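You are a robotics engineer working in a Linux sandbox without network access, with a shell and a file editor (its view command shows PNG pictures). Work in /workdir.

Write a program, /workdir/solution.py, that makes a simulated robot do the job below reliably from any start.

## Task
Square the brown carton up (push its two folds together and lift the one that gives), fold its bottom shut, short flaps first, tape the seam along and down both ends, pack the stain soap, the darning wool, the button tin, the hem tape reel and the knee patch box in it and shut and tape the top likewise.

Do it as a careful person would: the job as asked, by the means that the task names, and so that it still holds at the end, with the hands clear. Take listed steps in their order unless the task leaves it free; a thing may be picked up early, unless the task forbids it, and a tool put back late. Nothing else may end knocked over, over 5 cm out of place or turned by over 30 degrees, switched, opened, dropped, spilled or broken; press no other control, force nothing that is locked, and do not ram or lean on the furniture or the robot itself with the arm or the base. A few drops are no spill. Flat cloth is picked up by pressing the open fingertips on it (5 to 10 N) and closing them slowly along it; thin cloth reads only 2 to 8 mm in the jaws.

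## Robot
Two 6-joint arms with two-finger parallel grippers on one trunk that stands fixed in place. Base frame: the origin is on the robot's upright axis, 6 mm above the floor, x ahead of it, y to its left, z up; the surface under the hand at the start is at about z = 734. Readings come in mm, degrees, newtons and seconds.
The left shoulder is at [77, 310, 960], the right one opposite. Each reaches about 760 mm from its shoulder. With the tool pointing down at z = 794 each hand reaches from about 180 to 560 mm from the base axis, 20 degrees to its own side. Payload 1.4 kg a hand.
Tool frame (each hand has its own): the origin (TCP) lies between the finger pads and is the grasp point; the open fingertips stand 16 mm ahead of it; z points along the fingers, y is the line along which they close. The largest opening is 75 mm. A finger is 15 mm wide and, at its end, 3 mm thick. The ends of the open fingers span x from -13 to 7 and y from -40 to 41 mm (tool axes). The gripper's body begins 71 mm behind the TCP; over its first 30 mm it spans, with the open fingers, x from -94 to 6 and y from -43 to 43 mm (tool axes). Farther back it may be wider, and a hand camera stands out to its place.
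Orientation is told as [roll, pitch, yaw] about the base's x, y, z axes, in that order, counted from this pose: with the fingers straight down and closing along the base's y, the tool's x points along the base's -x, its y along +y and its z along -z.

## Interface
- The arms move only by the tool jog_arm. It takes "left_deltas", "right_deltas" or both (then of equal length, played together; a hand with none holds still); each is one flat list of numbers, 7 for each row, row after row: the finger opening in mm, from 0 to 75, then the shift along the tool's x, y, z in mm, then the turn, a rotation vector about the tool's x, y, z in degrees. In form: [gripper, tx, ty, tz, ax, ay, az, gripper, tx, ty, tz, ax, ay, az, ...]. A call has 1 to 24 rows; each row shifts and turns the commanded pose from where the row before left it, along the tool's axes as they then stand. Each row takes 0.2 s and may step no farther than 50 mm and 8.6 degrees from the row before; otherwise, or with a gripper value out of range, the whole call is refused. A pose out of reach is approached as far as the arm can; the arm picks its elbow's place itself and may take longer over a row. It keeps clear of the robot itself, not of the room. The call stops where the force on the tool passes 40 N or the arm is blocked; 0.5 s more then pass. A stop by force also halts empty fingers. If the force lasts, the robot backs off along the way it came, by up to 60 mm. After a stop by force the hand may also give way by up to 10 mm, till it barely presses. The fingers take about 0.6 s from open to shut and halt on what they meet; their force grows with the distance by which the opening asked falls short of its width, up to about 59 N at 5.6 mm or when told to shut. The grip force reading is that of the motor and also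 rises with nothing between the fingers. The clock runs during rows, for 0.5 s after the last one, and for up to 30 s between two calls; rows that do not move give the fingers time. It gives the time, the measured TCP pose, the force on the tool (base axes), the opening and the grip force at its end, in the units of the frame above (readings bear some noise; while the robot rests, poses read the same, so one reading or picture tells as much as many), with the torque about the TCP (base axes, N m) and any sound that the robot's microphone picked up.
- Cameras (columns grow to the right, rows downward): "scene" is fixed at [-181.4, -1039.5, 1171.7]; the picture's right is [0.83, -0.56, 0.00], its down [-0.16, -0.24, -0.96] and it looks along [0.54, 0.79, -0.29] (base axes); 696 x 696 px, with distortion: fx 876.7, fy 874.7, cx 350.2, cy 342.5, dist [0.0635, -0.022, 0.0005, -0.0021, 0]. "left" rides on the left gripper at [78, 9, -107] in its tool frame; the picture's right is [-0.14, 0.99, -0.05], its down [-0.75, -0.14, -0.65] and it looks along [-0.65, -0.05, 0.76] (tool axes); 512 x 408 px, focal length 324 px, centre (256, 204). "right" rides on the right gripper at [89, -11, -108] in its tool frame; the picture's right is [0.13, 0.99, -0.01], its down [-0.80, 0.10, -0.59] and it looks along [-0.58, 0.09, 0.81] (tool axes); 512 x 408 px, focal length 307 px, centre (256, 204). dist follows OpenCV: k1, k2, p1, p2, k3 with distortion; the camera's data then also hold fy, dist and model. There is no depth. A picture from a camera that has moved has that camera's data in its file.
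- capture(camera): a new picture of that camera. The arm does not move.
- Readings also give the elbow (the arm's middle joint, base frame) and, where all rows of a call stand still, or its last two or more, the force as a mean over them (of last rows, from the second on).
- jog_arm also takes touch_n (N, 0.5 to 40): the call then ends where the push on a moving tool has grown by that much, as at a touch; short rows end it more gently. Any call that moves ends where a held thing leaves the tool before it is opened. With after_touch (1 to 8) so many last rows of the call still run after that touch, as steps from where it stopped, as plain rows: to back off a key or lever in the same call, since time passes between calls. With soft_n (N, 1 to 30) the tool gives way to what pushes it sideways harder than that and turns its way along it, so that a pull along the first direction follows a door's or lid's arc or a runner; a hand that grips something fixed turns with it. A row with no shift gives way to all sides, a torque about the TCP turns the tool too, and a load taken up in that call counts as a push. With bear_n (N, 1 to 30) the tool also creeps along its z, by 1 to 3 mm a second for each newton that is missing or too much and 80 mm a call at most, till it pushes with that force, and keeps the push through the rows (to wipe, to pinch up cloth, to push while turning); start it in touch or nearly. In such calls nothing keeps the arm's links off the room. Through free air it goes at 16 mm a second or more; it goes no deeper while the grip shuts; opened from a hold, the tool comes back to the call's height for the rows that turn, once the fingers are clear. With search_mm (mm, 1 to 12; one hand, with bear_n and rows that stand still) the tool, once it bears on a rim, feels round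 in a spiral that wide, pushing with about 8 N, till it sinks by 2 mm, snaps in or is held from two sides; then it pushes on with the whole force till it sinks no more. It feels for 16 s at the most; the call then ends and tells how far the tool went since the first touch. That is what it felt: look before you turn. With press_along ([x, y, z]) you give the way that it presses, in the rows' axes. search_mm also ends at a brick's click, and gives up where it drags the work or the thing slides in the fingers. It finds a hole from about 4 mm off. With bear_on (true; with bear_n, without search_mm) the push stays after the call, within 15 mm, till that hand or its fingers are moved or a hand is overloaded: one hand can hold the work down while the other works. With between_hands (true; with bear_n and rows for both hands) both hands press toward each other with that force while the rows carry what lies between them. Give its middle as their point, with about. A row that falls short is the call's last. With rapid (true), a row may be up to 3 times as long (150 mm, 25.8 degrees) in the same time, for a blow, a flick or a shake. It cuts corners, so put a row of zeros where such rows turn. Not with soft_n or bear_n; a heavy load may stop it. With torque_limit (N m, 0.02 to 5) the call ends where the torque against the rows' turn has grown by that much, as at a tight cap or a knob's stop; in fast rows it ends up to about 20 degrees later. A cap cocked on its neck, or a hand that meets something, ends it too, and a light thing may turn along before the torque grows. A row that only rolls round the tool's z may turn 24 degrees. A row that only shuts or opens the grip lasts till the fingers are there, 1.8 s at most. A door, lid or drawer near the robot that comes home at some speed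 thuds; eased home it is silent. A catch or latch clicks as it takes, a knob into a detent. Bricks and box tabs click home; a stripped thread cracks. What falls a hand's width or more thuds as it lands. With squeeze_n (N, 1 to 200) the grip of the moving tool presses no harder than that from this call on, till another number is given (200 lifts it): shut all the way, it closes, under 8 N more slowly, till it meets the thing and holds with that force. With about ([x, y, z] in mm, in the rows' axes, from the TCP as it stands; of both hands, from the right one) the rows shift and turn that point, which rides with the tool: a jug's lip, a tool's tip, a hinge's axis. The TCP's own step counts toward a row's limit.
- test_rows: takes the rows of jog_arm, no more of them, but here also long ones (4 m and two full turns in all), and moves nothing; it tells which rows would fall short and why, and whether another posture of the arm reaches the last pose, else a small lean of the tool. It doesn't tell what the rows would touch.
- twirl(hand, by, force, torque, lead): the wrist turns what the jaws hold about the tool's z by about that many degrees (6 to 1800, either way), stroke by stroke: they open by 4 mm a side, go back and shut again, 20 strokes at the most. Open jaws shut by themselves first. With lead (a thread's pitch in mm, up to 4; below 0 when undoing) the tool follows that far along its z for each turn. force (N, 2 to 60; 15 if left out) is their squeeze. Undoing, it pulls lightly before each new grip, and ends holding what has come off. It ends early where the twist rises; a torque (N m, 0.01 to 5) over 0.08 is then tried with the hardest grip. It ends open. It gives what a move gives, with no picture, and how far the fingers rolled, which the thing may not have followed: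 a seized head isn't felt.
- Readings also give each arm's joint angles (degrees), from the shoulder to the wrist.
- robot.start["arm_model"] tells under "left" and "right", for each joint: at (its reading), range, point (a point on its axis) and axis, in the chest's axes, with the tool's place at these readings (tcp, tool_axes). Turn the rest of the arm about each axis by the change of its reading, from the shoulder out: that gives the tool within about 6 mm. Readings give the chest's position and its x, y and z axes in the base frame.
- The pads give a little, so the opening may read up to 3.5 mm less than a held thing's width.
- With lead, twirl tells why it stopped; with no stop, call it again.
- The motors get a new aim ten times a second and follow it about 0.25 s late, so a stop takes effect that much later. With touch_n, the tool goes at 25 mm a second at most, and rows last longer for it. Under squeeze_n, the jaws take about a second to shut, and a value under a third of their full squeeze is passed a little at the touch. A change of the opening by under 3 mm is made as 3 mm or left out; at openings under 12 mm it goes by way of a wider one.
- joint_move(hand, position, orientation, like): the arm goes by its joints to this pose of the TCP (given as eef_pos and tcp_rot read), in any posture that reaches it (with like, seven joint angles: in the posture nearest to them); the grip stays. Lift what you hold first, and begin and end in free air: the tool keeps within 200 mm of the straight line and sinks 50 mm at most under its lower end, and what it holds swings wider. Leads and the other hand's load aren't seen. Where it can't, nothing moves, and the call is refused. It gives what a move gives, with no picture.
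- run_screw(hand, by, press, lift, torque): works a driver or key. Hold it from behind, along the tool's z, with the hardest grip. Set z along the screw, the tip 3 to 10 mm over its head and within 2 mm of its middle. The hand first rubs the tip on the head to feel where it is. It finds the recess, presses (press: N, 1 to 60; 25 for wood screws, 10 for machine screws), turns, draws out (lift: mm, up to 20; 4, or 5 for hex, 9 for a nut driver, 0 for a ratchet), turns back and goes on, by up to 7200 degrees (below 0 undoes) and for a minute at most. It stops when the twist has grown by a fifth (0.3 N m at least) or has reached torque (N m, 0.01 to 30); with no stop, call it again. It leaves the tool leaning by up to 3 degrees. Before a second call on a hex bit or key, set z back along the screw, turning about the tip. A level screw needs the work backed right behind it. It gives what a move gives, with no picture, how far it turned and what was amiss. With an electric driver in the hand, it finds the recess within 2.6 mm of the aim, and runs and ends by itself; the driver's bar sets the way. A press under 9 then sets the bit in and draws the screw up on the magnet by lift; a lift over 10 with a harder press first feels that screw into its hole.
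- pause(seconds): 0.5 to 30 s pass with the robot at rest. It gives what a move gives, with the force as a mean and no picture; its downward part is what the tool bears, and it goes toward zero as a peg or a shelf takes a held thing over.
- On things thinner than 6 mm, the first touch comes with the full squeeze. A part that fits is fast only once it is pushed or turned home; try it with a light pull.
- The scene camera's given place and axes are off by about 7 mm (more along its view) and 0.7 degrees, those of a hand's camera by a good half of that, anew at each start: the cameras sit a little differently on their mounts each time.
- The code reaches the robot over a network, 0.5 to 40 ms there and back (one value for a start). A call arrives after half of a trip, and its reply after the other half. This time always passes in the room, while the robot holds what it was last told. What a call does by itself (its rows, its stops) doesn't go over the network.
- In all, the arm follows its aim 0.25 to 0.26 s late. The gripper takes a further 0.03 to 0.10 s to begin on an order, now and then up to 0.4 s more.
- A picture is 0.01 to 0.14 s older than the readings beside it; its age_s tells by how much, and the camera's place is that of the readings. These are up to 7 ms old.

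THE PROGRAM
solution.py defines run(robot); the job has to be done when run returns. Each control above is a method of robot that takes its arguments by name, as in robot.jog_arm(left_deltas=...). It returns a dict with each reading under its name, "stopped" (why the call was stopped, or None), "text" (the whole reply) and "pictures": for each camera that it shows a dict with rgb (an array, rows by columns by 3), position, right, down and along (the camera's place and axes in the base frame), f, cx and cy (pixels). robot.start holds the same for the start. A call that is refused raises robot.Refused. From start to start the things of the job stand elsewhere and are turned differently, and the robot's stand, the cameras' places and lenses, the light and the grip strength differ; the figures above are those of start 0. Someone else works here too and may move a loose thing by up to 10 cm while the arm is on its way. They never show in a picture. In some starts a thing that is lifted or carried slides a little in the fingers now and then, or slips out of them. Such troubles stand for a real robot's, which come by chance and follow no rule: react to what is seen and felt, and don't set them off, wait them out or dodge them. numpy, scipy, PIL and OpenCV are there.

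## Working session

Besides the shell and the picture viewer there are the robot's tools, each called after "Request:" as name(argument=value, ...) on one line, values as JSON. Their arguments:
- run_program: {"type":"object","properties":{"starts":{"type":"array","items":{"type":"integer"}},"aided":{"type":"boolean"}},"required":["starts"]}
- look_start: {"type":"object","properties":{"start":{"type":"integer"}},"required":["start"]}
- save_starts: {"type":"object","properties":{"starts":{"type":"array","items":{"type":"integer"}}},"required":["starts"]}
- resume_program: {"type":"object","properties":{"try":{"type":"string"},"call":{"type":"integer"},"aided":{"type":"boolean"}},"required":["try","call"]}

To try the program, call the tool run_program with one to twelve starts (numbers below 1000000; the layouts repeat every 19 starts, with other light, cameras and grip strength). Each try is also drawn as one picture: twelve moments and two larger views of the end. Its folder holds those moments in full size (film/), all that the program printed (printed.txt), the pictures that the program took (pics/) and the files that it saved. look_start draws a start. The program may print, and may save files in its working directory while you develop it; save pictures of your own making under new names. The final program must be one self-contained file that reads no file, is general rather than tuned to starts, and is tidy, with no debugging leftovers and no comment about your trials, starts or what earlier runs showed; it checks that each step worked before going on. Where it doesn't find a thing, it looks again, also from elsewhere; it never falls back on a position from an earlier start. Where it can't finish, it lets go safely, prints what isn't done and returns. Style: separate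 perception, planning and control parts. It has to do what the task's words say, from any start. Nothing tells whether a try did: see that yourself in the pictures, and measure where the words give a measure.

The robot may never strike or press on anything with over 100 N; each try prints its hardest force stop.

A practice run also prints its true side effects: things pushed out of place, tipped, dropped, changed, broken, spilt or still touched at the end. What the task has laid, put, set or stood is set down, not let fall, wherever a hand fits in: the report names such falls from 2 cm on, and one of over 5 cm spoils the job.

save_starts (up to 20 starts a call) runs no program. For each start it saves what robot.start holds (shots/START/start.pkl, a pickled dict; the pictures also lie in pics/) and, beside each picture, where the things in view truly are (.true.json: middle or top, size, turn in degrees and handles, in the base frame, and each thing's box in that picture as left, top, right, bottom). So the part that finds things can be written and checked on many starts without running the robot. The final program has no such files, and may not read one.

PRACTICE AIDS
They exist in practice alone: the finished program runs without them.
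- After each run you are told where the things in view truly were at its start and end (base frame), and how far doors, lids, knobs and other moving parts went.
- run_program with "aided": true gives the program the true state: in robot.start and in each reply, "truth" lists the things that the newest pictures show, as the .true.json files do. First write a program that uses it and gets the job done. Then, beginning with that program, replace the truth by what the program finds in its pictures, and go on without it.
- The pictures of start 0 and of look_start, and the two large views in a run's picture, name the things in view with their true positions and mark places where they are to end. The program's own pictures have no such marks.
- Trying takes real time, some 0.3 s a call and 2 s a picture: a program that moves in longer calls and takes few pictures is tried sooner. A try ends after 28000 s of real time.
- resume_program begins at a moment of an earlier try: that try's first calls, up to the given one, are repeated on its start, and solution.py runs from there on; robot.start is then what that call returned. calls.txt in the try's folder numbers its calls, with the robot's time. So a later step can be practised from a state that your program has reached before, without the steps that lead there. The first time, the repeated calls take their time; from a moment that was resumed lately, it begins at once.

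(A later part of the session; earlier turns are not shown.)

```bash
cd /workdir && cat src/30_cameras.py src/75_bench.py
```

```text
# ============================================================== perception: cameras

@dataclass(eq=False)
class View:
    """A hand camera's picture, with the arm as it stood."""
    hand: str
    rgb: np.ndarray
    focal: float
    centre: np.ndarray
    joints: np.ndarray
    mount: np.ndarray
    opening: float
    other: tuple

    @cached_property
    def pose(self):
        return forward(self.hand, self.joints) @ self.mount

    def project(self, points):
        """Columns and rows of points in the picture."""
        own = (points - place(self.pose)) @ self.pose[:3, :3]
        return self.centre + self.focal * own[..., :2] / np.maximum(own[..., 2:], 1)

    def rays(self, pixels):
        return unit(np.c_[(pixels - self.centre) / self.focal, np.ones(len(pixels))])

    def corrected(self, errors):
        return replace(self, joints=self.joints + errors[..., :6], mount=remount(self.mount, errors))


def remount(mount, errors):
    """An arm's errors are six joint zeros, then the shift and turn of its camera."""
    return shift(errors[..., 6:9]) @ mount @ spin(errors[..., 9:])


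def shared_rays(views):
    """For each feature found in two pictures: both pictures' numbers and its ray in each."""
    sift = cv2.SIFT_create(nfeatures=700, contrastThreshold=.015)
    greys = [cv2.cvtColor(view.rgb, cv2.COLOR_RGB2GRAY) for view in views]
    masks = {}
    for hand in HANDS:
        usual = np.percentile([grey for grey, view in zip(greys, views) if view.hand == hand], 70, axis=0)
        masks[hand] = cv2.erode(np.uint8(usual > .55 * np.percentile(usual, 70)), np.ones((9, 9)))
    found, pairs = [], []
    for i, (view, grey) in enumerate(zip(views, greys)):
        spots, looks = sift.detectAndCompute(grey, masks[view.hand])
        if len(spots) < 5:
            continue
        rays = view.rays(np.array([spot.pt for spot in spots]) - .25)
        looks = np.sqrt(looks / looks.sum(1, keepdims=True))
        for j, their_rays, their_looks in found:
            unlike = 1 - looks @ their_looks.T
            nearest, ranked = unlike.argmin(1), np.partition(unlike, 1, axis=1)
            sure = (ranked[:, 0] < .6 * ranked[:, 1]) & (unlike.argmin(0)[nearest] == np.arange(len(rays)))
            pairs += [(i, j, a, b) for a, b in zip(rays[sure], their_rays[nearest[sure]])]
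        found.append((i, rays, looks))
    return pairs


def calibrate(views):
    """Each arm's errors, such that the rays to the same feature meet; None if the pictures do not tell."""
    pairs = shared_rays(views)
    if len(pairs) < 200:
        return None
    first, second, first_rays, second_rays = map(np.array, zip(*pairs))

    def misses(errors):
        poses = np.array([view.corrected(errors[HANDS.index(view.hand)]).pose for view in views])
        a = np.einsum('nij,nj->ni', poses[first, :3, :3], first_rays)
        b = np.einsum('nij,nj->ni', poses[second, :3, :3], second_rays)
        base = place(poses)[second] - place(poses)[first]
        across = np.cross(base, a)
        return views[0].focal * (across * b).sum(1) / np.hypot(norm(across), norm(np.cross(base, b)))

    usual = np.tile([1.5] * 6 + [3] * 3 + [.3] * 3, 2)
    errors = np.zeros((2, 12))
    for scale in (30, 20, 15, 10, 7, 5, 4, 3, 3, 2, 2, 2, 1.5, 1.5, 1, 1):
        miss = misses(errors)
        slopes = np.array([misses(errors + 1e-4 * step) - miss for step in np.eye(24).reshape(24, 2, 12)]) / 1e-4
        weighted = slopes * (2 / scale / (1 + (miss / scale)**2))**2
        errors -= np.linalg.solve(weighted @ slopes.T + np.diag(usual**-2),
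                                  weighted @ miss + errors.ravel() / usual**2).reshape(2, 12)
    return dict(zip(HANDS, errors)) if (np.abs(misses(errors)) < 1).mean() > .3 else None
# ============================================================== control: getting about and looking

VANTAGES = ({'left': (115, 40, 500), 'right': (-135, 48, 420)}, {'left': (140, 55, 420), 'right': (-175, 55, 420)},
            {'left': (90, 35, 420), 'right': (-100, 45, 420)})


class Moved(Trouble):
    """A thing is no longer where a move was planned for."""


class Bench(Motion):
    """Moves the arms round what is known of the scene, and looks to keep that knowledge fresh."""

    def __init__(self, robot):
        super().__init__(robot)
        self.left, self.right = self.arms.values()
        self.scene = None
        self.at_work = ()

    def space(self, hand, opening=None):
        arm = self.arms[hand]
        if self.scene is None:
            return replace(unseen_space(hand), other=self.other_arm(hand))
        blocks = self.scene.blocks(arm.held and arm.held.name) + self.scene.carton.blocks()
        return Space(hand, arm.balls(arm.gap if opening is None else opening), self.scene.floor, blocks,
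                     self.other_arm(hand))

    def make_room(self, hand, poses, margin):
        """Park the other arm if it is idle and in the way of these poses."""
        other = self.arms[OTHER[hand]]
        space, q = replace(self.space(hand), floor=0, blocks=[]), inverse(hand, poses)
        in_the_way = np.any(space.clearance(q) < np.minimum(replace(space, other=None).clearance(q), margin))
        if in_the_way and other.hand not in self.at_work and not other.push.any():
            self.park(other.hand)

    def move(self, hand, poses=None, opening=None, push=None, **timing):
        if poses is not None:
            self.make_room(hand, poses, 18)
        self.play({hand: Move(poses, opening, push)}, **timing)

    def go(self, hand, goal, opening=None):
        self.make_room(hand, goal, 25)
        self.travel(self.space(hand, opening), goal, opening)

    def park(self, hand):
        self.travel(self.space(hand), forward(hand, PARKED[hand]))

    def back_off(self):
        """Stop pushing, let go of the carton and draw the hands out of whatever they are in."""
        self.at_work = HANDS
        for hand, arm in self.arms.items():
            arm.point = TIP
            if norm(arm.miss) > 12:
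                arm.restart_aim()
            with suppress(Trouble):
                if arm.pinching or arm.push.any():
                    self.move(hand, opening=30 if arm.pinching else None, push=0 * Z, rows=4)
                arm.pinching = False
                if self.space(hand).clearance(arm.joints) < 10:
                    direction = Z if arm.held else unit(.3 * Z - axis(arm.aim, 'z'))
                    self.move(hand, way_out(self.space(hand), arm.aim, direction, (20, 20, 20))[1:], pace=14)
        self.at_work = ()

    def survey(self):
        """Look at the table from many postures, to calibrate the arms and to find everything."""
        views = []
        for seed in range(3):
            for hand, arm in self.arms.items():
                self.park(OTHER[hand])
                for pose in survey_postures(self.space(hand), arm.mount, arm.joints, 14, seed):
                    self.go(hand, pose, 75)
                    views.append(self.view(hand))
            errors = calibrate(views)
            self.scene = errors and find_scene([view.corrected(errors[view.hand]) for view in views])
            if self.scene:
                for hand, arm in self.arms.items():
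                    arm.correct(errors[hand])
                return
        raise Trouble('the things of the job were not found')

    def look(self, hand, target, azimuth, elevation, distance):
        """A picture of the target; a hand that is well placed for it stays where it is."""
        arm = self.arms[hand]
        space = replace(self.space(hand, 75), other=None)
        pose = plan_look(space, arm.mount, target, azimuth, elevation, distance, arm.aim)
        if pose is not arm.aim:
            self.go(hand, pose, None if arm.held else 75)
        return self.view(hand)

    def watch(self):
        """Come clear of the carton and find it anew with both cameras; returns their pictures."""
        guesses = self.scene.doubts or [self.scene.carton]
        target, views = place(guesses[0].pose), []
        self.back_off()
        for vantage in VANTAGES:
            views += [self.look(hand, target, *vantage[hand]) for hand in HANDS]
            found = find_carton(views, self.scene, guesses)
            if found:
                self.scene.carton, self.scene.doubts = found, []
                return views
        raise Trouble('the carton was not found')

    def approach(self, expected, **goals):
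        """Bring hands to poses and openings beside the carton, and see that it is still there."""
        for hand, (pose, opening) in goals.items():
            self.go(hand, pose, opening)
            self.at_work += (hand,)
        if not still_there([self.view(hand) for hand in HANDS], self.scene, self.scene.carton):
            raise Moved('the carton has moved')
        self.scene.doubts = [expected, self.scene.carton]

    def pinch(self, hand):
        self.arms[hand].pinching = True
        self.move(hand, opening=0, rows=4, rest=2, squeeze_n=200)
        if not 1 < self.arms[hand].gap < 12:
            raise Trouble('the fingers missed the flap')

    def unpinch(self, hand, opening):
        self.move(hand, opening=opening, rows=2, rest=1)
        self.arms[hand].pinching = False

    def attempt(self, act, *details):
        """Try a move on the carton and look at what came of it."""
        for _ in range(4):
            moved = False
            try:
                act(self, *details)
            except Trouble as trouble:
                print(f'Setback: {trouble}.')
                moved = isinstance(trouble, Moved)
            views = self.watch()
            if not moved:
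                break
        return views

    def until(self, done, act, *details, tries=3):
        """Repeat a move till the carton is seen to be as wanted."""
        for _ in range(tries):
            if not done(self.scene.carton):
                self.attempt(act, *details)
        if not done(self.scene.carton):
            raise Trouble(f"could not {act.__name__.replace('_', ' ')}")
```

```bash
cd /workdir && cat src/80_carton.py src/82_things.py src/90_job.py
```

```text
# ============================================================== control: working the carton

def fading(push, *shares):
    return push * vec(*shares)[:, None]


def lift_the_fold(bench):
    """Pin the lower layer, push the right fold toward the left one and lift it, so that the carton stays ajar."""
    scene, left, right = bench.scene, bench.left, bench.right
    ledge, ramp, fold = plan_ledge(scene), plan_lift(scene), scene.carton.left_fold
    across, table = axis(fold, 'x'), fold[2, 3]
    bench.approach(scene.carton.lying(fold, 15), right=(ramp(0, 16, 30), WIDE_FORK), left=(ledge(-140, 25), 0))
    left.point, right.point = LEDGE_CORNER, OUTER_TIP
    bench.play({'left': Move(ledge(-140, 0), push=-2 * Z), 'right': Move(ramp(0, 16, -2), push=-2 * Z)}, pace=6, rest=1)
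    left_low, right_low = left.tip[2] - table, right.tip[2] - table - 1.5
    height = left_low + 6
    bench.move('left', ledge(-138, height), push=0 * Z, rows=3)
    for y in range(-134, -113, 4):
        height += .8 * np.clip(table + left_low + 8 - left.tip[2], -3, 3)
        bench.move('left', ledge(y, height), rows=2)
    bench.move('left', ledge(y, left_low + 3), push=-4 * Z, rows=4)
    bench.move('left', push=-13 * Z, rows=5)
    pinned = left.tip[2]
    bench.move('right', ramp(0, -3, right_low), push=-across - Z, pace=6)
    bench.play({'left': Move(push=3 * across - 13 * Z), 'right': Move(ramp(0, -6, right_low), push=-5.5 * across - Z)},
               rows=4)
    lift = 0
    for corner in (3, 8, 14, 21, 29, 38, 47):
        inward = np.interp(corner, (30, 58), (5.5, 4.5)) * across
        lift = np.clip(lift + .3 * right.miss[2] + (corner < 15), -2, 4)
        bench.play({'left': Move(push=.6 * inward - 13 * Z),
                    'right': Move(ramp(corner, -6, right_low), push=lift * Z - inward)}, pace=6, rows=3)
        if norm(right.miss) > 28 or left.tip[2] > pinned + 6:
            break
    bench.wait(3)
    bench.move('right', ramp(corner * vec(.83, .66, .5, .35), -6), push=fading(right.push, .6, .3, 0, 0), pace=6)
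    bench.move('left', push=-2 * Z, rows=3)
    bench.move('right', ramp(.35 * corner, 16, 6))
    bench.move('left', ledge(vec(-138, -150), vec(left_low + 6, 30)), push=0 * Z)


def push_the_folds_together(bench):
    """Open the carton well past square, so that it springs back to square."""
    scene, left, right = bench.scene, bench.left, bench.right
    on_left, on_right, fold, squared = plan_squaring(scene)
    ajar = scene.carton.corner
    bench.approach(squared, right=(on_right(ajar, 15, 30), FORK), left=(on_left(ajar, 15, 30), 0))
    right.point = INNER_TIP

    def push(corner, left_push, right_push, out=0):
        bench.play({'left': Move(on_left(corner, out), push=left_push),
                    'right': Move(on_right(corner, out), push=right_push)}, pace=6, rows=3)

    across = axis(fold(ajar), 'x')
    push(ajar, -2 * Z, -.5 * Z, 15)
    push(ajar, 2 * across - 2 * Z, -2 * across - .7 * Z)
    left_bias = right_bias = 0 * Z
    for corner in (ajar + 6, ajar + 13, *np.arange(108, ajar + 19, -11.5)[::-1]):
        slope = WIDTH * sin(corner) / (LENGTH - 15 + WIDTH * cos(corner))
        turning = min((corner - ajar) / 4, np.interp(corner, (25, 100), (2.6, 4.2)))
        squeeze, across = turning / (sin(corner) - slope * cos(corner)), axis(fold(corner), 'x')
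        push(corner, (squeeze * (1 - .3 * slope) - right_bias @ across) * across - 2 * Z + left_bias,
             right_bias - squeeze * (across + slope * Z))
        if max(norm(left.miss), norm(right.miss)) > 40:
            raise Trouble('the folds did not give')
        left_bias = left_bias + .5 * left.spring(left.miss) * (1 - Z)
        right_bias = right_bias + .5 * right.spring(right.miss)

    def onward(corner):
        return Z * cos(corner) - across * sin(corner)

    def bearing_down(corner, turning):
        return (Z + .2 * across) * np.clip(turning / ((Z + .2 * across) @ onward(corner)), -12, 0)

    turning = right.push @ onward(corner)
    push(corner, 0 * Z, bearing_down(corner, turning))
    scene.carton = scene.carton.lying(fold(corner), corner)
    bench.move('left', way_out(bench.space('left'), left.aim, -axis(left.aim, 'z'), (30, 30)))
    bench.park('left')
    for corner in (116, 124, 132, 138):
        bench.move('right', on_right(corner), push=bearing_down(corner, max(turning, 2)), pace=6, rows=3)
        turning += .1 * right.miss @ onward(corner)
    bench.move('right', on_right(np.linspace(125, 75, 6)), push=fading(right.push, .85, .7, .5, .2, 0, 0), pace=6)
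    bench.move('right', on_right(75, 10, 30))


def open_the_carton(bench):
    act = lift_the_fold if bench.scene.carton.corner < 12 else push_the_folds_together
    act(bench)


def stand_the_carton_up(bench):
    way_in, poses, stood = plan_standing(bench.scene)
    bench.approach(stood, right=(way_in[0], 60))
    bench.move('right', np.r_[way_in[1:], poses[:1]], rest=1)
    bench.pinch('right')
    bench.move('right', poses[1:], rows=3)
    bench.unpinch('right', 40)
    bench.scene.carton = stood
    bench.move('right', way_out(bench.space('right'), poses[-1], Z, (25, 30)), pace=8)


def slide_the_carton(bench, x, y, yaw):
    way_in, poses, slid = plan_slide(bench.scene, x, y, yaw)
    bench.approach(slid, right=(way_in[0], 40))
    bench.move('right', way_in[1], pace=8)
    bench.pinch('right')
    bench.move('right', poses[1:], pace=12, rest=2)
    bench.unpinch('right', 40)
    bench.move('right', poses[-1] @ inv(way_in[1]) @ way_in[0])


def fold_a_short_flap(bench, k):
    """Bend it in a pinch, then press it on, always downward, so that the carton does not slide."""
    carton, right = bench.scene.carton, bench.right
    tool, first = plan_fold(bench.scene, k), min(carton.upper[k], PINCHED_TO)

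    def down(angle):
        outward = np.interp(angle, (20, 48, 57, 90, 130), (0, .33, .22, 0, -.25))
        return -Z - outward[..., None] * axis(carton.wall(k), 'y')

    bench.approach(replace(carton.folded([k], 82), corner=90), right=(tool(first, 30), 40))
    bench.move('right', tool(first), pace=8)
    bench.pinch('right')
    angles = np.linspace(first, PINCHED_TO, 6)[1:]
    bench.move('right', tool(angles), push=fading(down(angles), 3, 4, 5, 6, 7), pace=6, rest=1)
    angles = np.linspace(PINCHED_TO + 1, PRESSED_TO, 13)
    bench.move('right', tool(angles[0]), fold_gap(angles[0]), rest=2)
    right.pinching = False
    for angle in angles[1:]:
        bench.move('right', tool(angle), fold_gap(angle), np.clip(.7 - right.force[2], 5, 11) * down(angle),
                   pace=12, rows=2)
        if norm(right.miss) > 24:
            break
    bench.wait(8)
    back = tool(angle - vec(15, 30, 45), turned_as=angle)
    bench.move('right', np.r_[back, shift(20 * Z) @ back[-1:]], push=fading(right.push, .55, .2, 0, 0), pace=6)


def crease_a_short_flap(bench, k):
    """Squeeze it toward its wall, so that it stays down and lets the long flaps pass."""
    carton, tool = bench.scene.carton, plan_tuck(bench.scene, k)
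    angles = np.linspace(carton.upper[k], 135, 4)
    bench.approach(carton.folded([k], 90), right=(tool(angles[0], 25), 75))
    bench.move('right', tool(angles), tuck_gap(angles), fading(-Z, 0, 2, 3, 3.5), pace=6, rest=1)
    if norm(bench.right.miss) < 20:
        bench.move('right', opening=tuck_gap(TUCKED_TO), push=-2.5 * Z, rows=4, squeeze_n=14)
        bench.wait(5)
        bench.move('right', opening=tuck_gap(135), rows=2)
    angles = vec(115, 95, 85)
    bench.move('right', tool(angles, vec(0, 0, 30)), tuck_gap(angles), fading(-Z, 1, 0, 0), pace=8)


def fold_the_long_flaps(bench):
    """Push both in at once, so that the pushes balance."""
    carton = bench.scene.carton
    flaps = side_flaps(carton)
    tools = {hand: plan_long_flap(bench.scene, hand) for hand in reversed(HANDS)}
    first = {hand: carton.upper[k] for hand, k in flaps.items()}

    def bending(hand, angle):
        return -np.interp(angle - first[hand], (0, 10, 30), (0, 3.5, 6)) * axis(carton.flap(flaps[hand], angle), 'y')

    bench.approach(carton.folded(LONG, 48), **{hand: (tool(first[hand], 25), 0) for hand, tool in tools.items()})
    bench.play({hand: Move(tool(first[hand])) for hand, tool in tools.items()}, pace=6)
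    reached = dict(first)
    for share in (.05, .09, .14, .19, .26, .34, .43, .52, .63, .74, .86, 1):
        moves = {}
        for hand, arm in bench.arms.items():
            angle = first[hand] + share * (88 - first[hand])
            push = arm.push + .7 * arm.spring(arm.miss) + bending(hand, angle) - bending(hand, reached[hand])
            moves[hand], reached[hand] = Move(tools[hand](angle), push=at_most(push, 13)), angle
        bench.play(moves, pace=4, rows=2)
        if max(norm(arm.miss) for arm in bench.arms.values()) > 35:
            raise Trouble('the long flaps jam')
    bench.play({hand: Move(tool(vec(70, 55, 45, 40), vec(0, 0, 0, 20)), push=fading(bench.arms[hand].push, .5, 0, 0, 0))
                for hand, tool in tools.items()}, pace=6)


def turn_the_carton_over(bench):
    """Lift it between the fingertips of both hands and roll them till its closed end is down."""
    course, tools, upturned = plan_turning_over(bench.scene)
    bias = {hand: 0 * Z for hand in HANDS}

    def hold(k, squeeze, lift=0, off=0, **timing):
        across = axis(course[k], 'y')
        bench.play({hand: Move(tools[hand](k, off), push=lift * Z - side * squeeze * across + bias[hand])
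                    for hand, side in zip(HANDS, (1, -1))}, **timing)
        for hand, arm in bench.arms.items():
            back = arm.spring(arm.miss - across * (arm.miss @ across))
            bias[hand] = at_most(.7 * bias[hand] + .3 * (back - across * (back @ across)), squeeze / 4 + .01)

    bench.approach(upturned, **{hand: (tools[hand](0, 25), 0) for hand in reversed(HANDS)})
    hold(0, 1, pace=6)
    hold(0, 7.5, rows=5)
    for k in range(1, len(course) - 1):
        hold(k, 7.5, .5, pace=7)
    hold(-1, 7, -1, pace=6)
    hold(-1, 3, -2, rows=5)
    hold(-1, 0, rows=4)
    hold(-1, 0, off=25, pace=6)
# ============================================================== control: taking and laying down

def locate(bench, name):
    """Find a thing anew; the cameras go to other places till one of them shows it."""
    thing, views = bench.scene.things[name], []
    nearer = 'left' if thing.pose[1, 3] > -100 else 'right'
    bearing = atan2(*(SHOULDER[nearer] - place(thing.pose))[1::-1])
    for hand, turned, elevation, distance in ((nearer, 0, 65, 300), (nearer, 40, 55, 380), (nearer, -40, 55, 380)):
        views.append(bench.look(hand, place(thing.pose), bearing + turned, elevation, distance))
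        found = find_thing(views, bench.scene, thing)
        if found:
            bench.scene.things[name] = found
            return found
    raise Trouble(f'the {name} was not found')


def take(bench, thing, pick):
    arm = bench.arms[pick.hand]
    bench.go(arm.hand, pick.way[-1], pick.opening)
    if not still_there([bench.view(arm.hand)], bench.scene, thing):
        raise Moved(f'the {thing.name} has moved')
    bench.move(arm.hand, pick.way[-2::-1], pace=8, rest=1)
    bench.move(arm.hand, push=at_most(arm.spring(arm.miss), 3), rows=2)
    if norm(arm.miss) > 10:
        raise Trouble(f'the fingers did not get round the {thing.name}')
    bench.move(arm.hand, opening=0, push=0 * Z, rows=4, rest=4, squeeze_n=thing.squeeze)
    if abs(arm.gap - thing.width) > 7:
        bench.move(arm.hand, opening=pick.opening, rows=3)
        raise Trouble(f'the fingers missed the {thing.name}')
    arm.held = thing.moved(shift(place(inv(arm.pose) @ arm.aim) * (1 - Y)) @ inv(pick.grip))
    for share in (.5, 1):
        arm.weight = share * thing.weight
        bench.move(arm.hand, between(*pick.way[:2], share / 4), rows=2)
    bench.move(arm.hand, pick.way[1:])
    if abs(arm.gap - thing.width) > 7:
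        raise Trouble(f'the {thing.name} slipped out')


def see_in_hand(bench, arm, views):
    """Correct how the held thing sits in the fingers."""
    found = find_held(views, bench.scene, arm.held.moved(arm.pose @ arm.held.pose))
    if found:
        arm.held = found.moved(inv(arm.pose) @ found.pose)


def lay_down(bench, arm, way, opening):
    """Follow the way backward till the held thing bears on what lies under it, let go and come out again."""
    bench.go(arm.hand, way[-1])
    bench.move(arm.hand, way[-2:0:-1], pace=8)
    steady = at_most(arm.spring(arm.miss * (1 - Z)), 2) * (1 - Z)
    bench.move(arm.hand, way[0], push=steady, pace=5)
    arm.weight = 0
    bench.move(arm.hand, push=steady - 3.5 * Z, rows=3, rest=1)
    if norm(arm.miss) > 15:
        arm.weight = arm.held.weight
        bench.move(arm.hand, way[1:], push=0 * Z)
        raise Trouble(f'the {arm.held.name} met something on its way down')
    bench.scene.things[arm.held.name] = arm.held.moved(level(arm.pose @ arm.held.pose))
    bench.move(arm.hand, shift(-arm.miss * Z) @ way[0], push=steady, rows=2)
    arm.held = None
    bench.move(arm.hand, opening=opening, rows=1, rest=4)
    bench.move(arm.hand, way[1:], push=0 * Z, pace=8)


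# ============================================================== control: taping

def roll_along(bench, lid, course, bias):
    """Lead the gun's roller along a course; the bias makes up for what drags it off its way."""
    right, axes = bench.right, lid[:3, :3]
    for roll in course:
        outward = Z if roll.up > 5 else X * np.sign(roll.along)
        drawing = 0 if roll.draw is None else 2.3 * vec(cos(roll.draw), 0, sin(roll.draw))
        bench.move('right', gun_at(lid, roll) @ inv(right.held.pose), push=axes @ (drawing - roll.press * outward) + bias,
                   pace=5, rows=2)
        miss = axes.T @ right.miss
        if roll.press:
            miss -= outward * (miss @ outward)
        bias = at_most(.85 * bias + .6 * right.spring(axes @ miss), 3)
    return bias


def hold_the_long_flaps(bench, gun):
    carton = bench.scene.carton
    tool, opening = plan_straddle(bench.scene, gun)
    angles = np.linspace(min(carton.upper[1], carton.upper[3]), 90, 6)
    shut = carton.folded(range(4), 90)
    bench.approach(shut, left=(tool(angles[0], 25), min(opening(angles[0]) + 15, 75)))
    bench.move('left', tool(angles[0]), pace=6)
    bench.move('left', tool(angles[1:]), opening(angles[1:]), fading(-Z, 3, 6, 9, 12, 14), pace=4, rows=3)
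    bench.move('left', push=-19 * Z, rows=3)
    if bench.left.miss[2] < -10:
        raise Trouble('the long flaps do not lie flat')
    bench.scene.carton, bench.scene.doubts = shut, []


def draw_the_tape(bench):
    """Up the far end, along the seam and down the near end, while the left hand holds the flaps."""
    scene, left, right = bench.scene, bench.left, bench.right
    lid = scene.carton.lid
    hold_the_long_flaps(bench, right.held.moved(gun_at(lid, ONTO_LID[-1])))
    bench.go('right', gun_at(lid, READY) @ inv(right.held.pose))
    see_in_hand(bench, right, [bench.view(hand) for hand in HANDS])
    right.point = apply(right.held.pose, ROLLER)
    bias = roll_along(bench, lid, UP_FAR_END + ONTO_LID, 0 * Z)
    bench.move('left', shift(20 * Z) @ left.aim, push=0 * Z, rows=4)
    bench.move('left', shift(25 * Z) @ beside_seam(lid), 0)
    bench.move('left', beside_seam(lid), pace=5)
    bench.move('left', push=-19 * Z, rows=4)
    bench.heard = ''
    bias = roll_along(bench, lid, ALONG_SEAM + DOWN_NEAR_END, bias)
    for roll in CUTTING:
        bias = roll_along(bench, lid, [roll], bias)
        if 'snap' in bench.heard:
            break
    roll_along(bench, lid, [roll._replace(along=155, press=0, draw=None)], 0 * Z)
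    bench.move('left', shift(40 * Z) @ left.aim, push=0 * Z)


def tape_the_seam(bench):
    """Take the gun, tape, and lay the gun back at its place."""
    scene, right = bench.scene, bench.right
    if not right.held:
        gun = locate(bench, GUN)
        take(bench, gun, plan_gun_pick(scene, gun))
    try:
        draw_the_tape(bench)
    except Trouble:
        bench.back_off()
        raise
    finally:
        if right.held:
            right.point = TIP
            lay_down(bench, right, plan_gun_way(scene, scene.gun_place @ inv(right.held.pose)), GUN_OPENING)


# ============================================================== control: packing

def pack(bench, name):
    """Put one of the goods in the carton; the left hand passes it on if the right one cannot reach it."""
    scene, left, right = bench.scene, bench.left, bench.right
    if not right.held:
        thing = locate(bench, name)
        if scene.holds(thing):
            return
        tilt = stowing_tilt(thing)
        pick = plan_pick(scene, 'right', thing, tilt)
        if pick is None:
            pick = plan_pick(scene, 'left', thing)
            if pick is None:
                raise Trouble(f'the {name} is out of reach')
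            way = plan_handing_on(scene, thing, pick, tilt)
            take(bench, thing, pick)
            lay_down(bench, left, way, pick.opening)
            return
        take(bench, thing, pick)
    see_in_hand(bench, right, [bench.view('right')])
    lay_down(bench, right, plan_stowing(scene, right.held), grip_opening(right.held, 8))
# ============================================================== the job

def square_up(bench):
    bench.until(lambda carton: carton.corner > 77, open_the_carton, tries=7)
    bench.until(lambda carton: carton.pose[2, 2] > .9, stand_the_carton_up)


def bring_to(bench, x, y, yaw):
    def there(carton):
        return norm(place(carton.pose)[:2] - (x, y)) < 22 and abs(wrap(heading(carton.pose) - yaw, 180)) < 8
    bench.until(there, slide_the_carton, x, y, yaw)


def fold_shut(bench):
    scene = bench.scene
    for _ in range(3):
        for k in SHORT:
            bring_to(bench, *scene.sideways)
            bench.until(lambda carton, k=k: carton.upper[k] > 60, fold_a_short_flap, k)
        for k in reversed(SHORT):
            bring_to(bench, *scene.sideways)
            bench.attempt(crease_a_short_flap, k)
            bench.until(lambda carton, k=k: carton.upper[k] > 80, crease_a_short_flap, k)
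        bench.until(lambda carton: taping_ease(scene, carton.lid[None])[0] > -1, slide_the_carton,
                    *plan_taping_place(scene), tries=4)
        bench.attempt(fold_the_long_flaps)
        if min(scene.carton.upper) > 35:
            return
    raise Trouble('the long flaps do not fold')


def tape(bench):
    for _ in range(3):
        if is_taped(bench.attempt(tape_the_seam), bench.scene):
            return
    raise Trouble('the tape does not hold')


def turn_over(bench):
    scene = bench.scene
    bench.until(lambda carton: carton.pose[2, 2] < -.9, turn_the_carton_over)
    scene.carton = scene.carton.other_end()


def pack_all(bench):
    scene = bench.scene
    bring_to(bench, *scene.sideways)
    for name in GOODS:
        for _ in range(6):
            try:
                pack(bench, name)
            except Trouble as trouble:
                print(f'Setback: {trouble}.')
                bench.back_off()
            if scene.holds(scene.things[name]) and scene.holds(locate(bench, name)):
                break
        else:
            raise Trouble(f'the {name} is not in the carton')
    bench.watch()


STEPS = (('find the things', Bench.survey), ('square the carton up', square_up),
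         ('fold the bottom shut', fold_shut), ('tape the bottom', tape), ('turn the carton over', turn_over),
         ('pack the goods', pack_all), ('fold the top shut', fold_shut), ('tape the top', tape))


def run(robot):
    bench = Bench(robot)
    for k, (_, step) in enumerate(STEPS):
        try:
            step(bench)
        except Trouble as trouble:
            print(f"Not done: {', '.join(what for what, _ in STEPS[k:])} ({trouble}).")
            bench.back_off()
            break
    else:
        print('The carton is packed and sealed.')
    for hand in HANDS:
        with suppress(Trouble):
            bench.park(hand)
```

```bash
cd /workdir && cat dev/lab.py dev/ov.py dev/use dev/sum dev/seg dev/ed.py dev/py dev/dryall; cat src/10_arm.py
```

```text
"""dev harness: truth-backed finders, logs, dumps, marks for resuming, dry runs"""
import glob,sys,os,pickle,json,time,traceback,copy
import sol
from sol import *
def I(v): return '['+' '.join('%d'%x for x in np.round(np.ravel(v)))+']'
WALLS=('right','back','left','front')
TRUE={GUN:'red tape gun',TRAY:'goods board'}
def true_carton(T,seen,flipped=False):
    g=lambda n:seen.get(n,{}).get('now',0)
    th=[T[n]['now'] if n!='back wall' else 180-T[n]['now'] for n in('right wall','left wall','back wall') if n in T] or [g('right wall')]
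    c=Carton(np.eye(4),float(np.mean(th)),tuple(g(w+' bottom flap') for w in WALLS),tuple(g(w+' top flap') for w in WALLS));A=[];B=[]
    for k,w in enumerate(WALLS):
        n='brown carton' if k==3 else w+' wall'
        if n in T: A.append(place(c.wall(k)));B.append(T[n]['centre'])
        for lo,e in enumerate((' bottom flap',' top flap')):
            if w+e in T: A+=[place(c.flap(k,None,lo)),place(c.flap_block(k,None,lo).pose)];B+=[T[w+e]['pivot'],T[w+e]['centre']]
    if len(A)<4: return None if T is seen else true_carton(seen,seen,flipped)
    A,B=np.array(A),np.array(B);R=spin(Rotation.align_vectors(B-B.mean(0),A-A.mean(0))[0].as_rotvec(degrees=True));c=replace(c,pose=shift(B.mean(0))@R@shift(-A.mean(0)))
    return c.other_end() if flipped else c
def half_turned(c):
    r=lambda a:(a[2],a[3],a[0],a[1]);return Carton(c.pose@turn('z',180),c.corner,r(c.upper),r(c.lower))
def like(c,g):
    if c is None: return None
    return max((c,half_turned(c),c.other_end(),half_turned(c.other_end())),key=lambda o:np.trace((inv(g.pose)@o.pose)[:3,:3])-np.abs(np.r_[o.lower]-g.lower).sum()/60)
def true_thing(T,name,guess=None):
    t=T.get(TRUE.get(name,name))
    if t is None: return None
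    yaw=t['yaw']+(90 if t['size'][1]>t['size'][0]+5 else 0)
    if guess is None or t['tilt']<2: 
        if guess is not None and name!=GUN: yaw=heading(guess.pose)+wrap(yaw-heading(guess.pose),180)*(not SHAPES[name][0].drum)
        return Thing(name,shift(t['centre'])@turn('z',yaw))
    G=guess.pose
    if name!=GUN: return Thing(name,shift(t['centre']-place(G))@G)
    from scipy.optimize import least_squares
    def res(x):
        P=G@shift(x[:3])@spin(x[3:]);return np.r_[place(P)-t['centre'],apply(P,HANDLE)-t['handles'][0],wrap(heading(P)-t['yaw'])*norm(P[:2,0]),acos(P[2,2])-t['tilt'],x[3:]*.02]
    x=least_squares(res,np.zeros(6)).x;return Thing(name,G@shift(x[:3])@spin(x[3:]))
def cs(c): return 'none' if c is None else 'C%s y%.0f t%.0f sq%.0f u%s'%(I(place(c.pose)),heading(c.pose),acos(c.pose[2,2]),c.corner,I(c.upper))+(' l'+I(c.lower) if np.abs(wrap(np.r_[c.lower],90)).max()>3 else '')
def ts(t): return 'none' if t is None else '%s y%.0f'%(I(place(t.pose)),heading(t.pose))
class Spy:
    def __init__(s,robot,P): s.rb=robot;s.start=robot.start;s.r=dict(robot.start);s.n=0;s.Refused=getattr(robot,'Refused',KeyError);s.seen={};s.T={};s.P=P;s.up(s.r)
    def up(s,r):
        if 'truth' in r: s.T={t['name'].replace('brown carton ',''):t for t in r['truth']};s.seen.update(s.T)
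    def __getattr__(s,name):
        def f(**k):
            r=getattr(s.rb,name)(**k);s.n+=1;s.r.update(r);s.up(r)
            ex=[l for l in r['text'].split('\n') if l and not l.startswith(('time','left_','right_','chest','left joints allow','right joints allow','taken'))]
            if ex: s.P('  #',s.n,ex)
            return r
        return f
class Stop(BaseException): pass
FINDERS=('find_scene','find_carton','find_thing','find_held','still_there','is_taped')
def run(robot,real=(),resume=None,until=None,calls=10**6,snap=True,first=None):
    dry=isinstance(robot,Dry);f=robot.out if dry else open('log.txt','w');t0=time.time()
    def P(*a): print(*a,file=f,flush=True)
    spy=Spy(robot,P);aided='truth' in robot.start;state=dict(step=0);real=FINDERS if real=='all' else real
    def say(*a):
        P('!!',*a)
        if not dry: print(spy.n,*a)
    sol.print=say
    if not dry and robot.start.get('time',9)>1:
        S=robot.start
        def far(p):
            A=pickle.load(open(p,'rb'))['bench']['arms'];return sum(norm(place(A[h].read_pose)-S[h+'_eef_pos']) if h+'_eef_pos' in S else norm(place(A[h].read_pose@A[h].told_mount)-S['pictures'][h]['position']) if h in S['pictures'] else 0 for h in HANDS)
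        resume=min(glob.glob('/workdir/runs/%s*/s_*.pkl'%(resume or '')),key=far);P('resumed',resume,far(resume))
        st=pickle.load(open(resume,'rb'));bench=Bench.__new__(Bench);bench.__dict__.update(st['bench'],robot=spy,at_work=());spy.n=st['n'];spy.seen={**st['seen'],**spy.seen};state=st['state']
    else: bench=Bench(spy)
    def tc(g=None):
        g=g or (bench.scene and bench.scene.carton)
        if dry and g: return g
        c=true_carton(spy.T,spy.seen) if aided and not dry else None
        return like(c,g) if g else c
    def t_scene(views):
        if dry: return robot.scene
        things={n:true_thing(spy.seen,n) for n in SHAPES}
        return Scene(float(spy.seen['brown carton']['foot_top_z'][0]),true_carton(spy.seen,spy.seen),things) if all(things.values()) else None
    def t_thing(views,scene,g,*a): return g if dry else true_thing(spy.seen,g.name,g)
    def t_still(views,scene,body):
        t=tc() if isinstance(body,Carton) else t_thing(views,scene,body);return norm(place(t.pose)-place(body.pose))<6
    truth=dict(find_scene=t_scene,find_carton=lambda v,s,g:tc(g[0]),find_thing=t_thing,find_held=t_thing,still_there=t_still,is_taped=lambda v,s:min(tc().upper)>80)
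    def finder(name):
        own=ORIG.get(name)
        def g(*a):
            t=truth[name](*a) if aided else None;c0=time.process_time()
            if not dry: pickle.dump((a,t),open('d_%04d_%s.pkl'%(spy.n,name),'wb'))
            r=own(*a) if name in real else t
            sh=lambda x:cs(x) if isinstance(x,Carton) else ts(x) if isinstance(x,Thing) else '%.1f %s %s'%(x.floor,cs(x.carton),[ts(q) for q in x.things.values()]) if isinstance(x,Scene) else x
            P(spy.n,'==',name,sh(r),*(['(%.1fs)'%(time.process_time()-c0)] if name in real else []),*(['\n      true',sh(t)] if name in real and aided else []),*(['was',ts(a[2])] if name=='find_held' else []));return r
        return g
    for name in FINDERS: setattr(sol,name,finder(name))
    def cal(views):
        if dry: return {h:np.zeros(12) for h in HANDS}
        pickle.dump(views,open('d_%04d_calibrate.pkl'%spy.n,'wb'));e=ORIG['calibrate'](views);P('cal',e);return e
    sol.calibrate=cal
    def take_(b,thing,pick):
        if dry: robot.width[pick.hand]=thing.width
        return ORIG['take'](b,thing,pick)
    sol.take=take_
    def mark(tag):
        P('MARK',spy.n,tag,'sim %.0f real %.0f'%(spy.r.get('time',0),time.time()-t0))
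        if not dry: pickle.dump(dict(bench={k:v for k,v in bench.__dict__.items() if k!='robot' and not callable(v)},n=spy.n,seen=spy.seen,state=state),open('s_%04d.pkl'%spy.n,'wb'))
        else: pickle.dump(bench.scene,open('/workdir/view/dry/%s_%d.pkl'%(robot.k,spy.n),'wb'))
        if spy.n>calls or until and (until==tag or until=='%d%s'%(state['step'],tag)): raise Stop
    def play(moves,**k):
        fr=sys._getframe(1)
        while fr.f_code.co_name in('move','push','hold','travel'): fr=fr.f_back
        try: Motion.play(bench,moves,**k)
        finally:
            o=[spy.n,'%s:%d'%(fr.f_code.co_name[:8],fr.f_lineno)]
            if aided and not dry and bench.scene:
                c=cs(tc((bench.scene.doubts+[None])[0]))
                if c!=state.get('c'): o.append(c)
                state['c']=c
            for h in moves:
                a=bench.arms[h];o+=[h[0].upper()+I(a.tip)]+(['q'+I(inverse(h,a.aim))] if dry else ['m'+I(a.miss),'F'+I(a.force),'g%.0f'%a.gap])
                if a.held and aided and not dry:
                    g=a.held.moved(a.pose@a.held.pose);t=true_thing(spy.T,g.name,g)
                    if t: o.append('held'+I(place(t.pose)-place(g.pose)))
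            P(*o)
    bench.play=play
    def attempt(act,*d): mark(act.__name__);return Bench.attempt(bench,act,*d)
    bench.attempt=attempt
    def pack_(b,name): mark(name);return ORIG['pack'](b,name)
    sol.pack=pack_
    def stepper(k,fn):
        def g(b): state['step']=k;mark('step');fn(b)
        return g
    sol.STEPS=[(w,stepper(k,fn)) for k,(w,fn) in enumerate(ORIG['STEPS'])][state['step']:];sol.Bench=lambda r:bench
    try:
        if first: exec(first,dict(vars(sol),b=bench,bench=bench,Stop=Stop,P=P,spy=spy,mark=mark))
        sol.run(spy)
    except Stop: P('stopped')
    except Exception: P(traceback.format_exc());print(traceback.format_exc()[-600:])
    sol.Bench=Bench;P('END',spy.n,'sim %.0f real %.0f cpu %.0f'%(spy.r.get('time',0),time.time()-t0,time.process_time()))
ORIG=dict(vars(sol))
def why(space,tools):
    """which limit binds at each pose"""
    for T in np.reshape(tools,(-1,4,4)):
        q=inverse(space.hand,T);c,r=arm_balls(space.hand,q,space.carried);B=BODY+space.blocks;D=np.array([(block_distance(c,[b])-r).reshape(-1,len(r)).min(0) for b in B]);i,j=np.unravel_index(D.argmin(),D.shape)
        print(space.hand[0],I(place(T)),'q',I(q),'room %.0f floor %.0f block %.0f (#%d %s ball %s) all %.0f'%(joint_room(q),(c[:,2]-r).min()-space.floor,D.min(),i,B[i].paint,I(space.carried[j]) if j<len(space.carried) else j-len(space.carried),space.clearance(q)))
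def verbose():
    def settle(score,spread,start,what,at_least=-6,**k):
        x,best=best_of(score,spread,np.array(start,float),**k);print(what,x,'%.1f'%best);e=Space.ease
        def ease(s,t,enough=15): why(s,t);return e(s,t,enough)
        Space.ease=ease;score(x[None]);Space.ease=e;return x
    sol.settle=settle
class Dry:
    def __init__(s,k,out):
        s.out=out;s.k=k;s.start=pickle.load(open(f'/workdir/shots/{k}/start.pkl','rb'));T={}
        for c in['scene','left','right']:
            for t in json.load(open(f'/workdir/shots/{k}/pics/000_{c}.true.json'))['things']: T.setdefault(t['name'].replace('brown carton ',''),t)
        fs=[g for g in glob.glob('/workdir/runs/*/d_*_find_scene.pkl') if int(g.split('start')[1].split('/')[0])%19==k];fs=[t for t in(pickle.load(open(g,'rb'))[1] for g in fs[:3]) if t]
        if fs: s.scene=Scene(fs[0].floor,fs[0].carton,fs[0].things)
        else:
            c=true_carton(T,T);z=round(c.left_fold[2,3]);th={n:true_thing(T,n) for n in SHAPES};p=np.mean([T[n]['centre'] for n in GOODS if n in T],0);g=apply(c.left_fold,(530,0,29));print('missing',[n for n in th if not th[n]],file=out)
            th[GUN]=th[GUN] or Thing(GUN,shift(np.clip(g[0]-40,400,510),*g[1:])@turn('z',-15));th[TRAY]=th[TRAY] or Thing(TRAY,shift(*p[:2],z+3))
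            s.scene=Scene(z,c,{n:t or Thing(n,shift(p+(0,120,0))) for n,t in th.items()})
        s.start['truth']=list(T.values());s.a={h:Arm(h,s.start) for h in HANDS};s.c={h:s.a[h].command for h in HANDS};s.r=dict(s.start);s.width=dict(left=3,right=3)
    def reply(s,**k):
        r=s.r;r.update(text='',stopped=None,pictures={});r['time']+=.5+.2*max(len(k.get(h+'_deltas',[])) for h in HANDS)/7
        for h in HANDS:
            for d in np.reshape(k.get(h+'_deltas',[]),(-1,7)):
                assert 0<=d[0]<=75 and np.isfinite(d).all(),d
                s.c[h]=T=s.c[h]@shift(d[1:4])@spin(d[4:]);a=inverse(h,T);g=1 if h=='right' else -1
                if d[0]>r[h+'_opening']+1 and r[h+'_opening']==s.width[h]: s.width[h]=3
                r[h+'_opening']=max(d[0],s.width[h])
                r[h+'_eef_pos']=list(place(T));r[h+'_tcp_rot']=list(Rotation.from_matrix((T@turn('y',180))[:3,:3]).as_euler('xyz',degrees=True));r[h+'_joint angles']=[g*a[0],a[1],0,a[2]+90,a[3],90-g*a[4],g*a[5]]
            C=s.c[h]@s.a[h].told_mount;r['pictures'][h]=dict(s.start['pictures'][h],position=place(C),along=axis(C,'z'),right=axis(C,'x'))
        return r
    jog_arm=pause=capture=joint_move=reply
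if __name__=='__main__':
    os.makedirs('/workdir/view/dry',exist_ok=True);row=Arm.row;sol.FRICTION=sol.FRICTION*1e-3
    def free(s,aim,opening,push): s.weight=0;return row(s,aim,opening,0*push)
    Arm.row=free
    for k in sys.argv[1:]:
        t=time.time();fn='/workdir/view/dry/%s.txt'%k;run(Dry(int(k),open(fn,'w')));L=open(fn).read().split('\n');bad=[l[3:] for l in L if l.startswith('!!')]
        print(k,L[-2],'%.0fs'%(time.time()-t),[b[-70:] for b in dict.fromkeys(bad)],flush=True)
"""overlay of truth (and optional found) on dumped views"""
from lab import *
from PIL import Image
from montage import montage
EDG=[(i,j) for i in range(8) for j in range(i) if np.abs(CORNERS[i]-CORNERS[j]).sum()==2]
def draw(im,view,blocks,col,s):
    for b in blocks:
        if b.drum:
            a=np.arange(0,361,15);L=[apply(b.pose,vec(cos(a),sin(a),z)*b.half) for z in(-1,1)]
        else: c=apply(b.pose,CORNERS*b.half);L=[np.linspace(c[i],c[j],8) for i,j in EDG]
        for l in L:
            l=l[(l-place(view.pose))@axis(view.pose,'z')>30]
            if len(l)>1: cv2.polylines(im,[np.int32(((view.project(l)+.5)*s-.5)*8)],False,col,1,cv2.LINE_AA,3)
def bl(x):
    if isinstance(x,Scene): return x.carton.blocks()+[b for t in x.things.values() for b in t.blocks()]
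    return x.blocks() if hasattr(x,'blocks') else []
def show(items,s=1,cols=3,out='a'):
    ims=[]
    for v,*bs in items:
        im=cv2.resize(v.rgb,None,fx=s,fy=s,interpolation=cv2.INTER_CUBIC if s>1 else cv2.INTER_AREA)
        for b,c in zip(bs,((0,255,0),(255,0,255),(0,200,255))): draw(im,v,bl(b),c,s)
        ims.append(Image.fromarray(im[::-1,::-1]))
    montage(ims,cols,'/workdir/view/%s.png'%out,1,['%d%s'%(i,it[0].hand[0]) for i,it in enumerate(items)])
def load(p): return pickle.load(open(sorted(glob.glob('/workdir/runs/'+p+'*'))[0],'rb'))
if __name__=='__main__':
    it=[]
    for p in sys.argv[3:]:
        a,t=load(p);it+=[(v,t if bl(t) else a[2] if len(a)>2 else None) for v in a[0]]
    show(it,float(sys.argv[1]),int(sys.argv[2]))
#!/bin/bash
# dev/use "until='3step', real='all'"   (resume state is found by the hands' places)
printf "import sys; sys.path.insert(0,'/workdir/dev')\nimport lab\ndef run(robot): lab.run(robot,%s)\n" "$1" > /workdir/solution.py
#!/bin/bash
# short story of runs with this number
for d in $(ls -d /workdir/runs/$1_start${2:-*}); do echo "== $d"; grep -E '^(MARK|!!|END|  #|Trace|[A-Za-z]*Error)|== find_carton' $d/log.txt | grep -v "heard: rip" | sed -E 's/ sim [0-9]+ real [0-9]+$//; s/== find_carton//; s/^MARK //' | cut -c1-${3:-110} | awk '{if($2 ~ /^C\[/){printf " -> %s\n",substr($0,index($0,"C["))}else printf "%s; ",$0}'; echo; done
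#!/bin/bash
# dev/seg run start from to
awk -v a=$3 -v b=$4 '{n=($1=="MARK"||$1=="#")?$2:($1+0>0?$1:n)} n>=a && n<=b' /workdir/runs/$1_start$2/log.txt | cut -c1-${5:-170}
def sub(f,a,b,n=1):
    import glob
    if not f.startswith('/'): f=glob.glob('/workdir/src/%s*'%f)[0]
    s=open(f).read(); assert s.count(a)>=1,(f,a); assert n==0 or s.count(a)==1,('many',f,a); open(f,'w').write(s.replace(a,b))
def cut(f,a,b,new):
    """replace from marker a up to (not including) marker b"""
    import glob
    if not f.startswith('/'): f=glob.glob('/workdir/src/%s*'%f)[0]
    s=open(f).read(); i=s.index(a); j=len(s) if b is None else s.index(b,i+1); open(f,'w').write(s[:i]+new+s[j:])
#!/bin/bash
OMP_NUM_THREADS=1 OPENBLAS_NUM_THREADS=1 PYTHONPATH=$PYTHONPATH:/workdir/dev exec python3 "$@"
#!/bin/bash
cd /workdir; (dev/py dev/lab.py 0 1 2 3 4 5 6 7 8 9 > /tmp/o1 2>&1 &  dev/py dev/lab.py 10 11 12 13 14 15 16 17 18 > /tmp/o2 2>&1; wait); cat /tmp/o1 /tmp/o2 | sed 's/The carton is packed and sealed./OK/; s/Setback: //g; s/no posture was found to/NP/g; s/real.*cpu [0-9]*//' | cut -c1-300
# ============================================================== model: arms

HANDS = ('left', 'right')
OTHER = {'left': 'right', 'right': 'left'}
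SHOULDER = {'left': vec(60, 300, 960), 'right': vec(60, -300, 960)}
LINKS = (((0, 0, 0), 'z'), ((20, 0, 0), 'y'), ((0, 0, 264), 'y'),
         ((245, 0, 60), 'y'), ((74, 0, 0), 'z'), ((0, 0, 0), 'x'))
FLANGE = shift(166.3, 0, -44) @ turn('y', 90)
LOWEST = vec(-140, -88, -66, -88, -88, -118)
HIGHEST = vec(140, 118, 85, 88, 88, 118)
STIFFNESS = np.radians(vec(80, 80, 80, 10, 10, 10))    # N m for each degree of lag
FRICTION = vec(.25, 1.15, 1.0, 1.15, .7, .8)           # lag that overcomes a joint's friction
FLEX = vec(0, .03, .02, .35, .25, .3)                  # unread bending, degrees for each N m
PLAY = vec(.18, .15, .15, .06, .18, 0)                 # unread backlash
TIP = vec(-6, 0, 16)                                   # shut fingertips, in the tool frame
BODY = [Block(shift(-28, 0, 660), vec(200, 447, 200)), Block(shift(-40, 0, 1300), vec(60, 40, 500)),
        Block(shift(60, 300, 920), vec(55, 55, 100)), Block(shift(60, -300, 920), vec(55, 55, 100))]


def chain(hand, q):
    """Poses of the six joints and of the tool."""
    poses = [shift(SHOULDER[hand])]
    for k, (offset, name) in enumerate(LINKS):
        poses.append(poses[-1] @ shift(offset) @ turn(name, q[..., k]))
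    return poses[1:] + [poses[-1] @ FLANGE]


def forward(hand, q):
    return chain(hand, q)[-1]


def inverse(hand, tool):
    """Joint angles with the elbow up; beyond reach the elbow is past its range."""
    wrist = tool @ inv(FLANGE)
    w = place(wrist) - SHOULDER[hand]
    q1 = atan2(w[..., 1], w[..., 0])
    m = turn('z', -q1) @ wrist
    pitch = atan2(-m[..., 2, 0], m[..., 0, 0])
    q5 = 90 - acos(m[..., 1, 0])
    q6 = atan2(-m[..., 1, 2], m[..., 1, 1])
    out = norm(w[..., :2]) - 20 - 74 * cos(pitch)
    up = w[..., 2] + 74 * sin(pitch)
    upper, fore, span = 264, np.hypot(245, 60), np.hypot(out, up)
    q2 = 90 - atan2(up, out) - acos((upper**2 + span**2 - fore**2) / (2 * upper * span))
    q3 = 90 + atan2(60, 245) - acos((upper**2 + fore**2 - span**2) / (2 * upper * fore))
    q3 = q3 - np.maximum(span - upper - fore, 0)
    return vec(q1, q2, q3, pitch - q2 - q3, q5, q6)


def joint_room(q):
    return np.minimum(q - LOWEST, HIGHEST - q).min(-1)


def levers(poses, point):
    """Joint torques (6 x 3, N m) of unit forces at a point."""
    return np.stack([np.cross(axis(pose, name), point - place(pose))
                     for pose, (_, name) in zip(poses, LINKS)], -2) / 1000


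def true_joints(hand, read, lag, zero):
    """Joint angles of the links, given those of the motors and their lag behind the command."""
    poses = chain(hand, read)
    at = [place(pose) for pose in poses]
    weights = (((at[1] + at[2]) / 2, 12.8), ((at[2] + at[3]) / 2, 8.8), (at[4], 4.4),
               (apply(poses[5], (40, 0, 0)), 3.9), (apply(poses[6], (-30, 0, -90)), 6.9))
    torque = -STIFFNESS * lag
    for link, (point, weight) in enumerate(weights, 1):
        torque = torque - weight * levers(poses, point)[..., 2] * (np.arange(6) <= link)
    return read + zero + FLEX * torque + PLAY * np.tanh(torque / vec(.2, .2, .2, .05, .05, .05))


def hand_balls(hand, opening):
    """Balls (x, y, z, radius) that cover a hand and its camera, in the tool frame."""
    finger = [(-3, 1, 11, 4), (-7, 3, -15, 8), (-14, 5, -38, 13), (-10, 5, -60, 14), (-42, 5, -58, 14)]
    balls = [(x, side * (opening / 2 + y), z, r) for side in (1, -1) for x, y, z, r in finger]
    balls += [(x, y, -80, 12) for x in (-84, -58, -31, -4) for y in (-33, 0, 33)]
    balls += [(x, 0, x / 6 - 132, 8) for x in (5, 23, 41, 59)]
    balls += [(-44, 0, -120, 32), (-44, 0, -166, 36), (89, 8 if hand == 'left' else -8, -116, 19)]
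    return np.array(balls, float)


def arm_balls(hand, q, carried):
    """Centres and radii of balls that cover the arm and the balls that its tool carries."""
    poses = chain(hand, q)
    shoulder, elbow, wrist = (place(pose) for pose in poses[1:4])
    links = [apply(poses[4], (0, 0, 46)), *(wrist + s * (elbow - wrist) for s in (0, .25, .5, .75, 1)),
             .6 * elbow + .4 * shoulder]
    centres = np.concatenate([apply(poses[6], carried[:, :3]), np.stack(links, -2)], -2)
    return centres, np.r_[carried[:, 3], 33, 40, 38, 38, 45, 55, 45]
```

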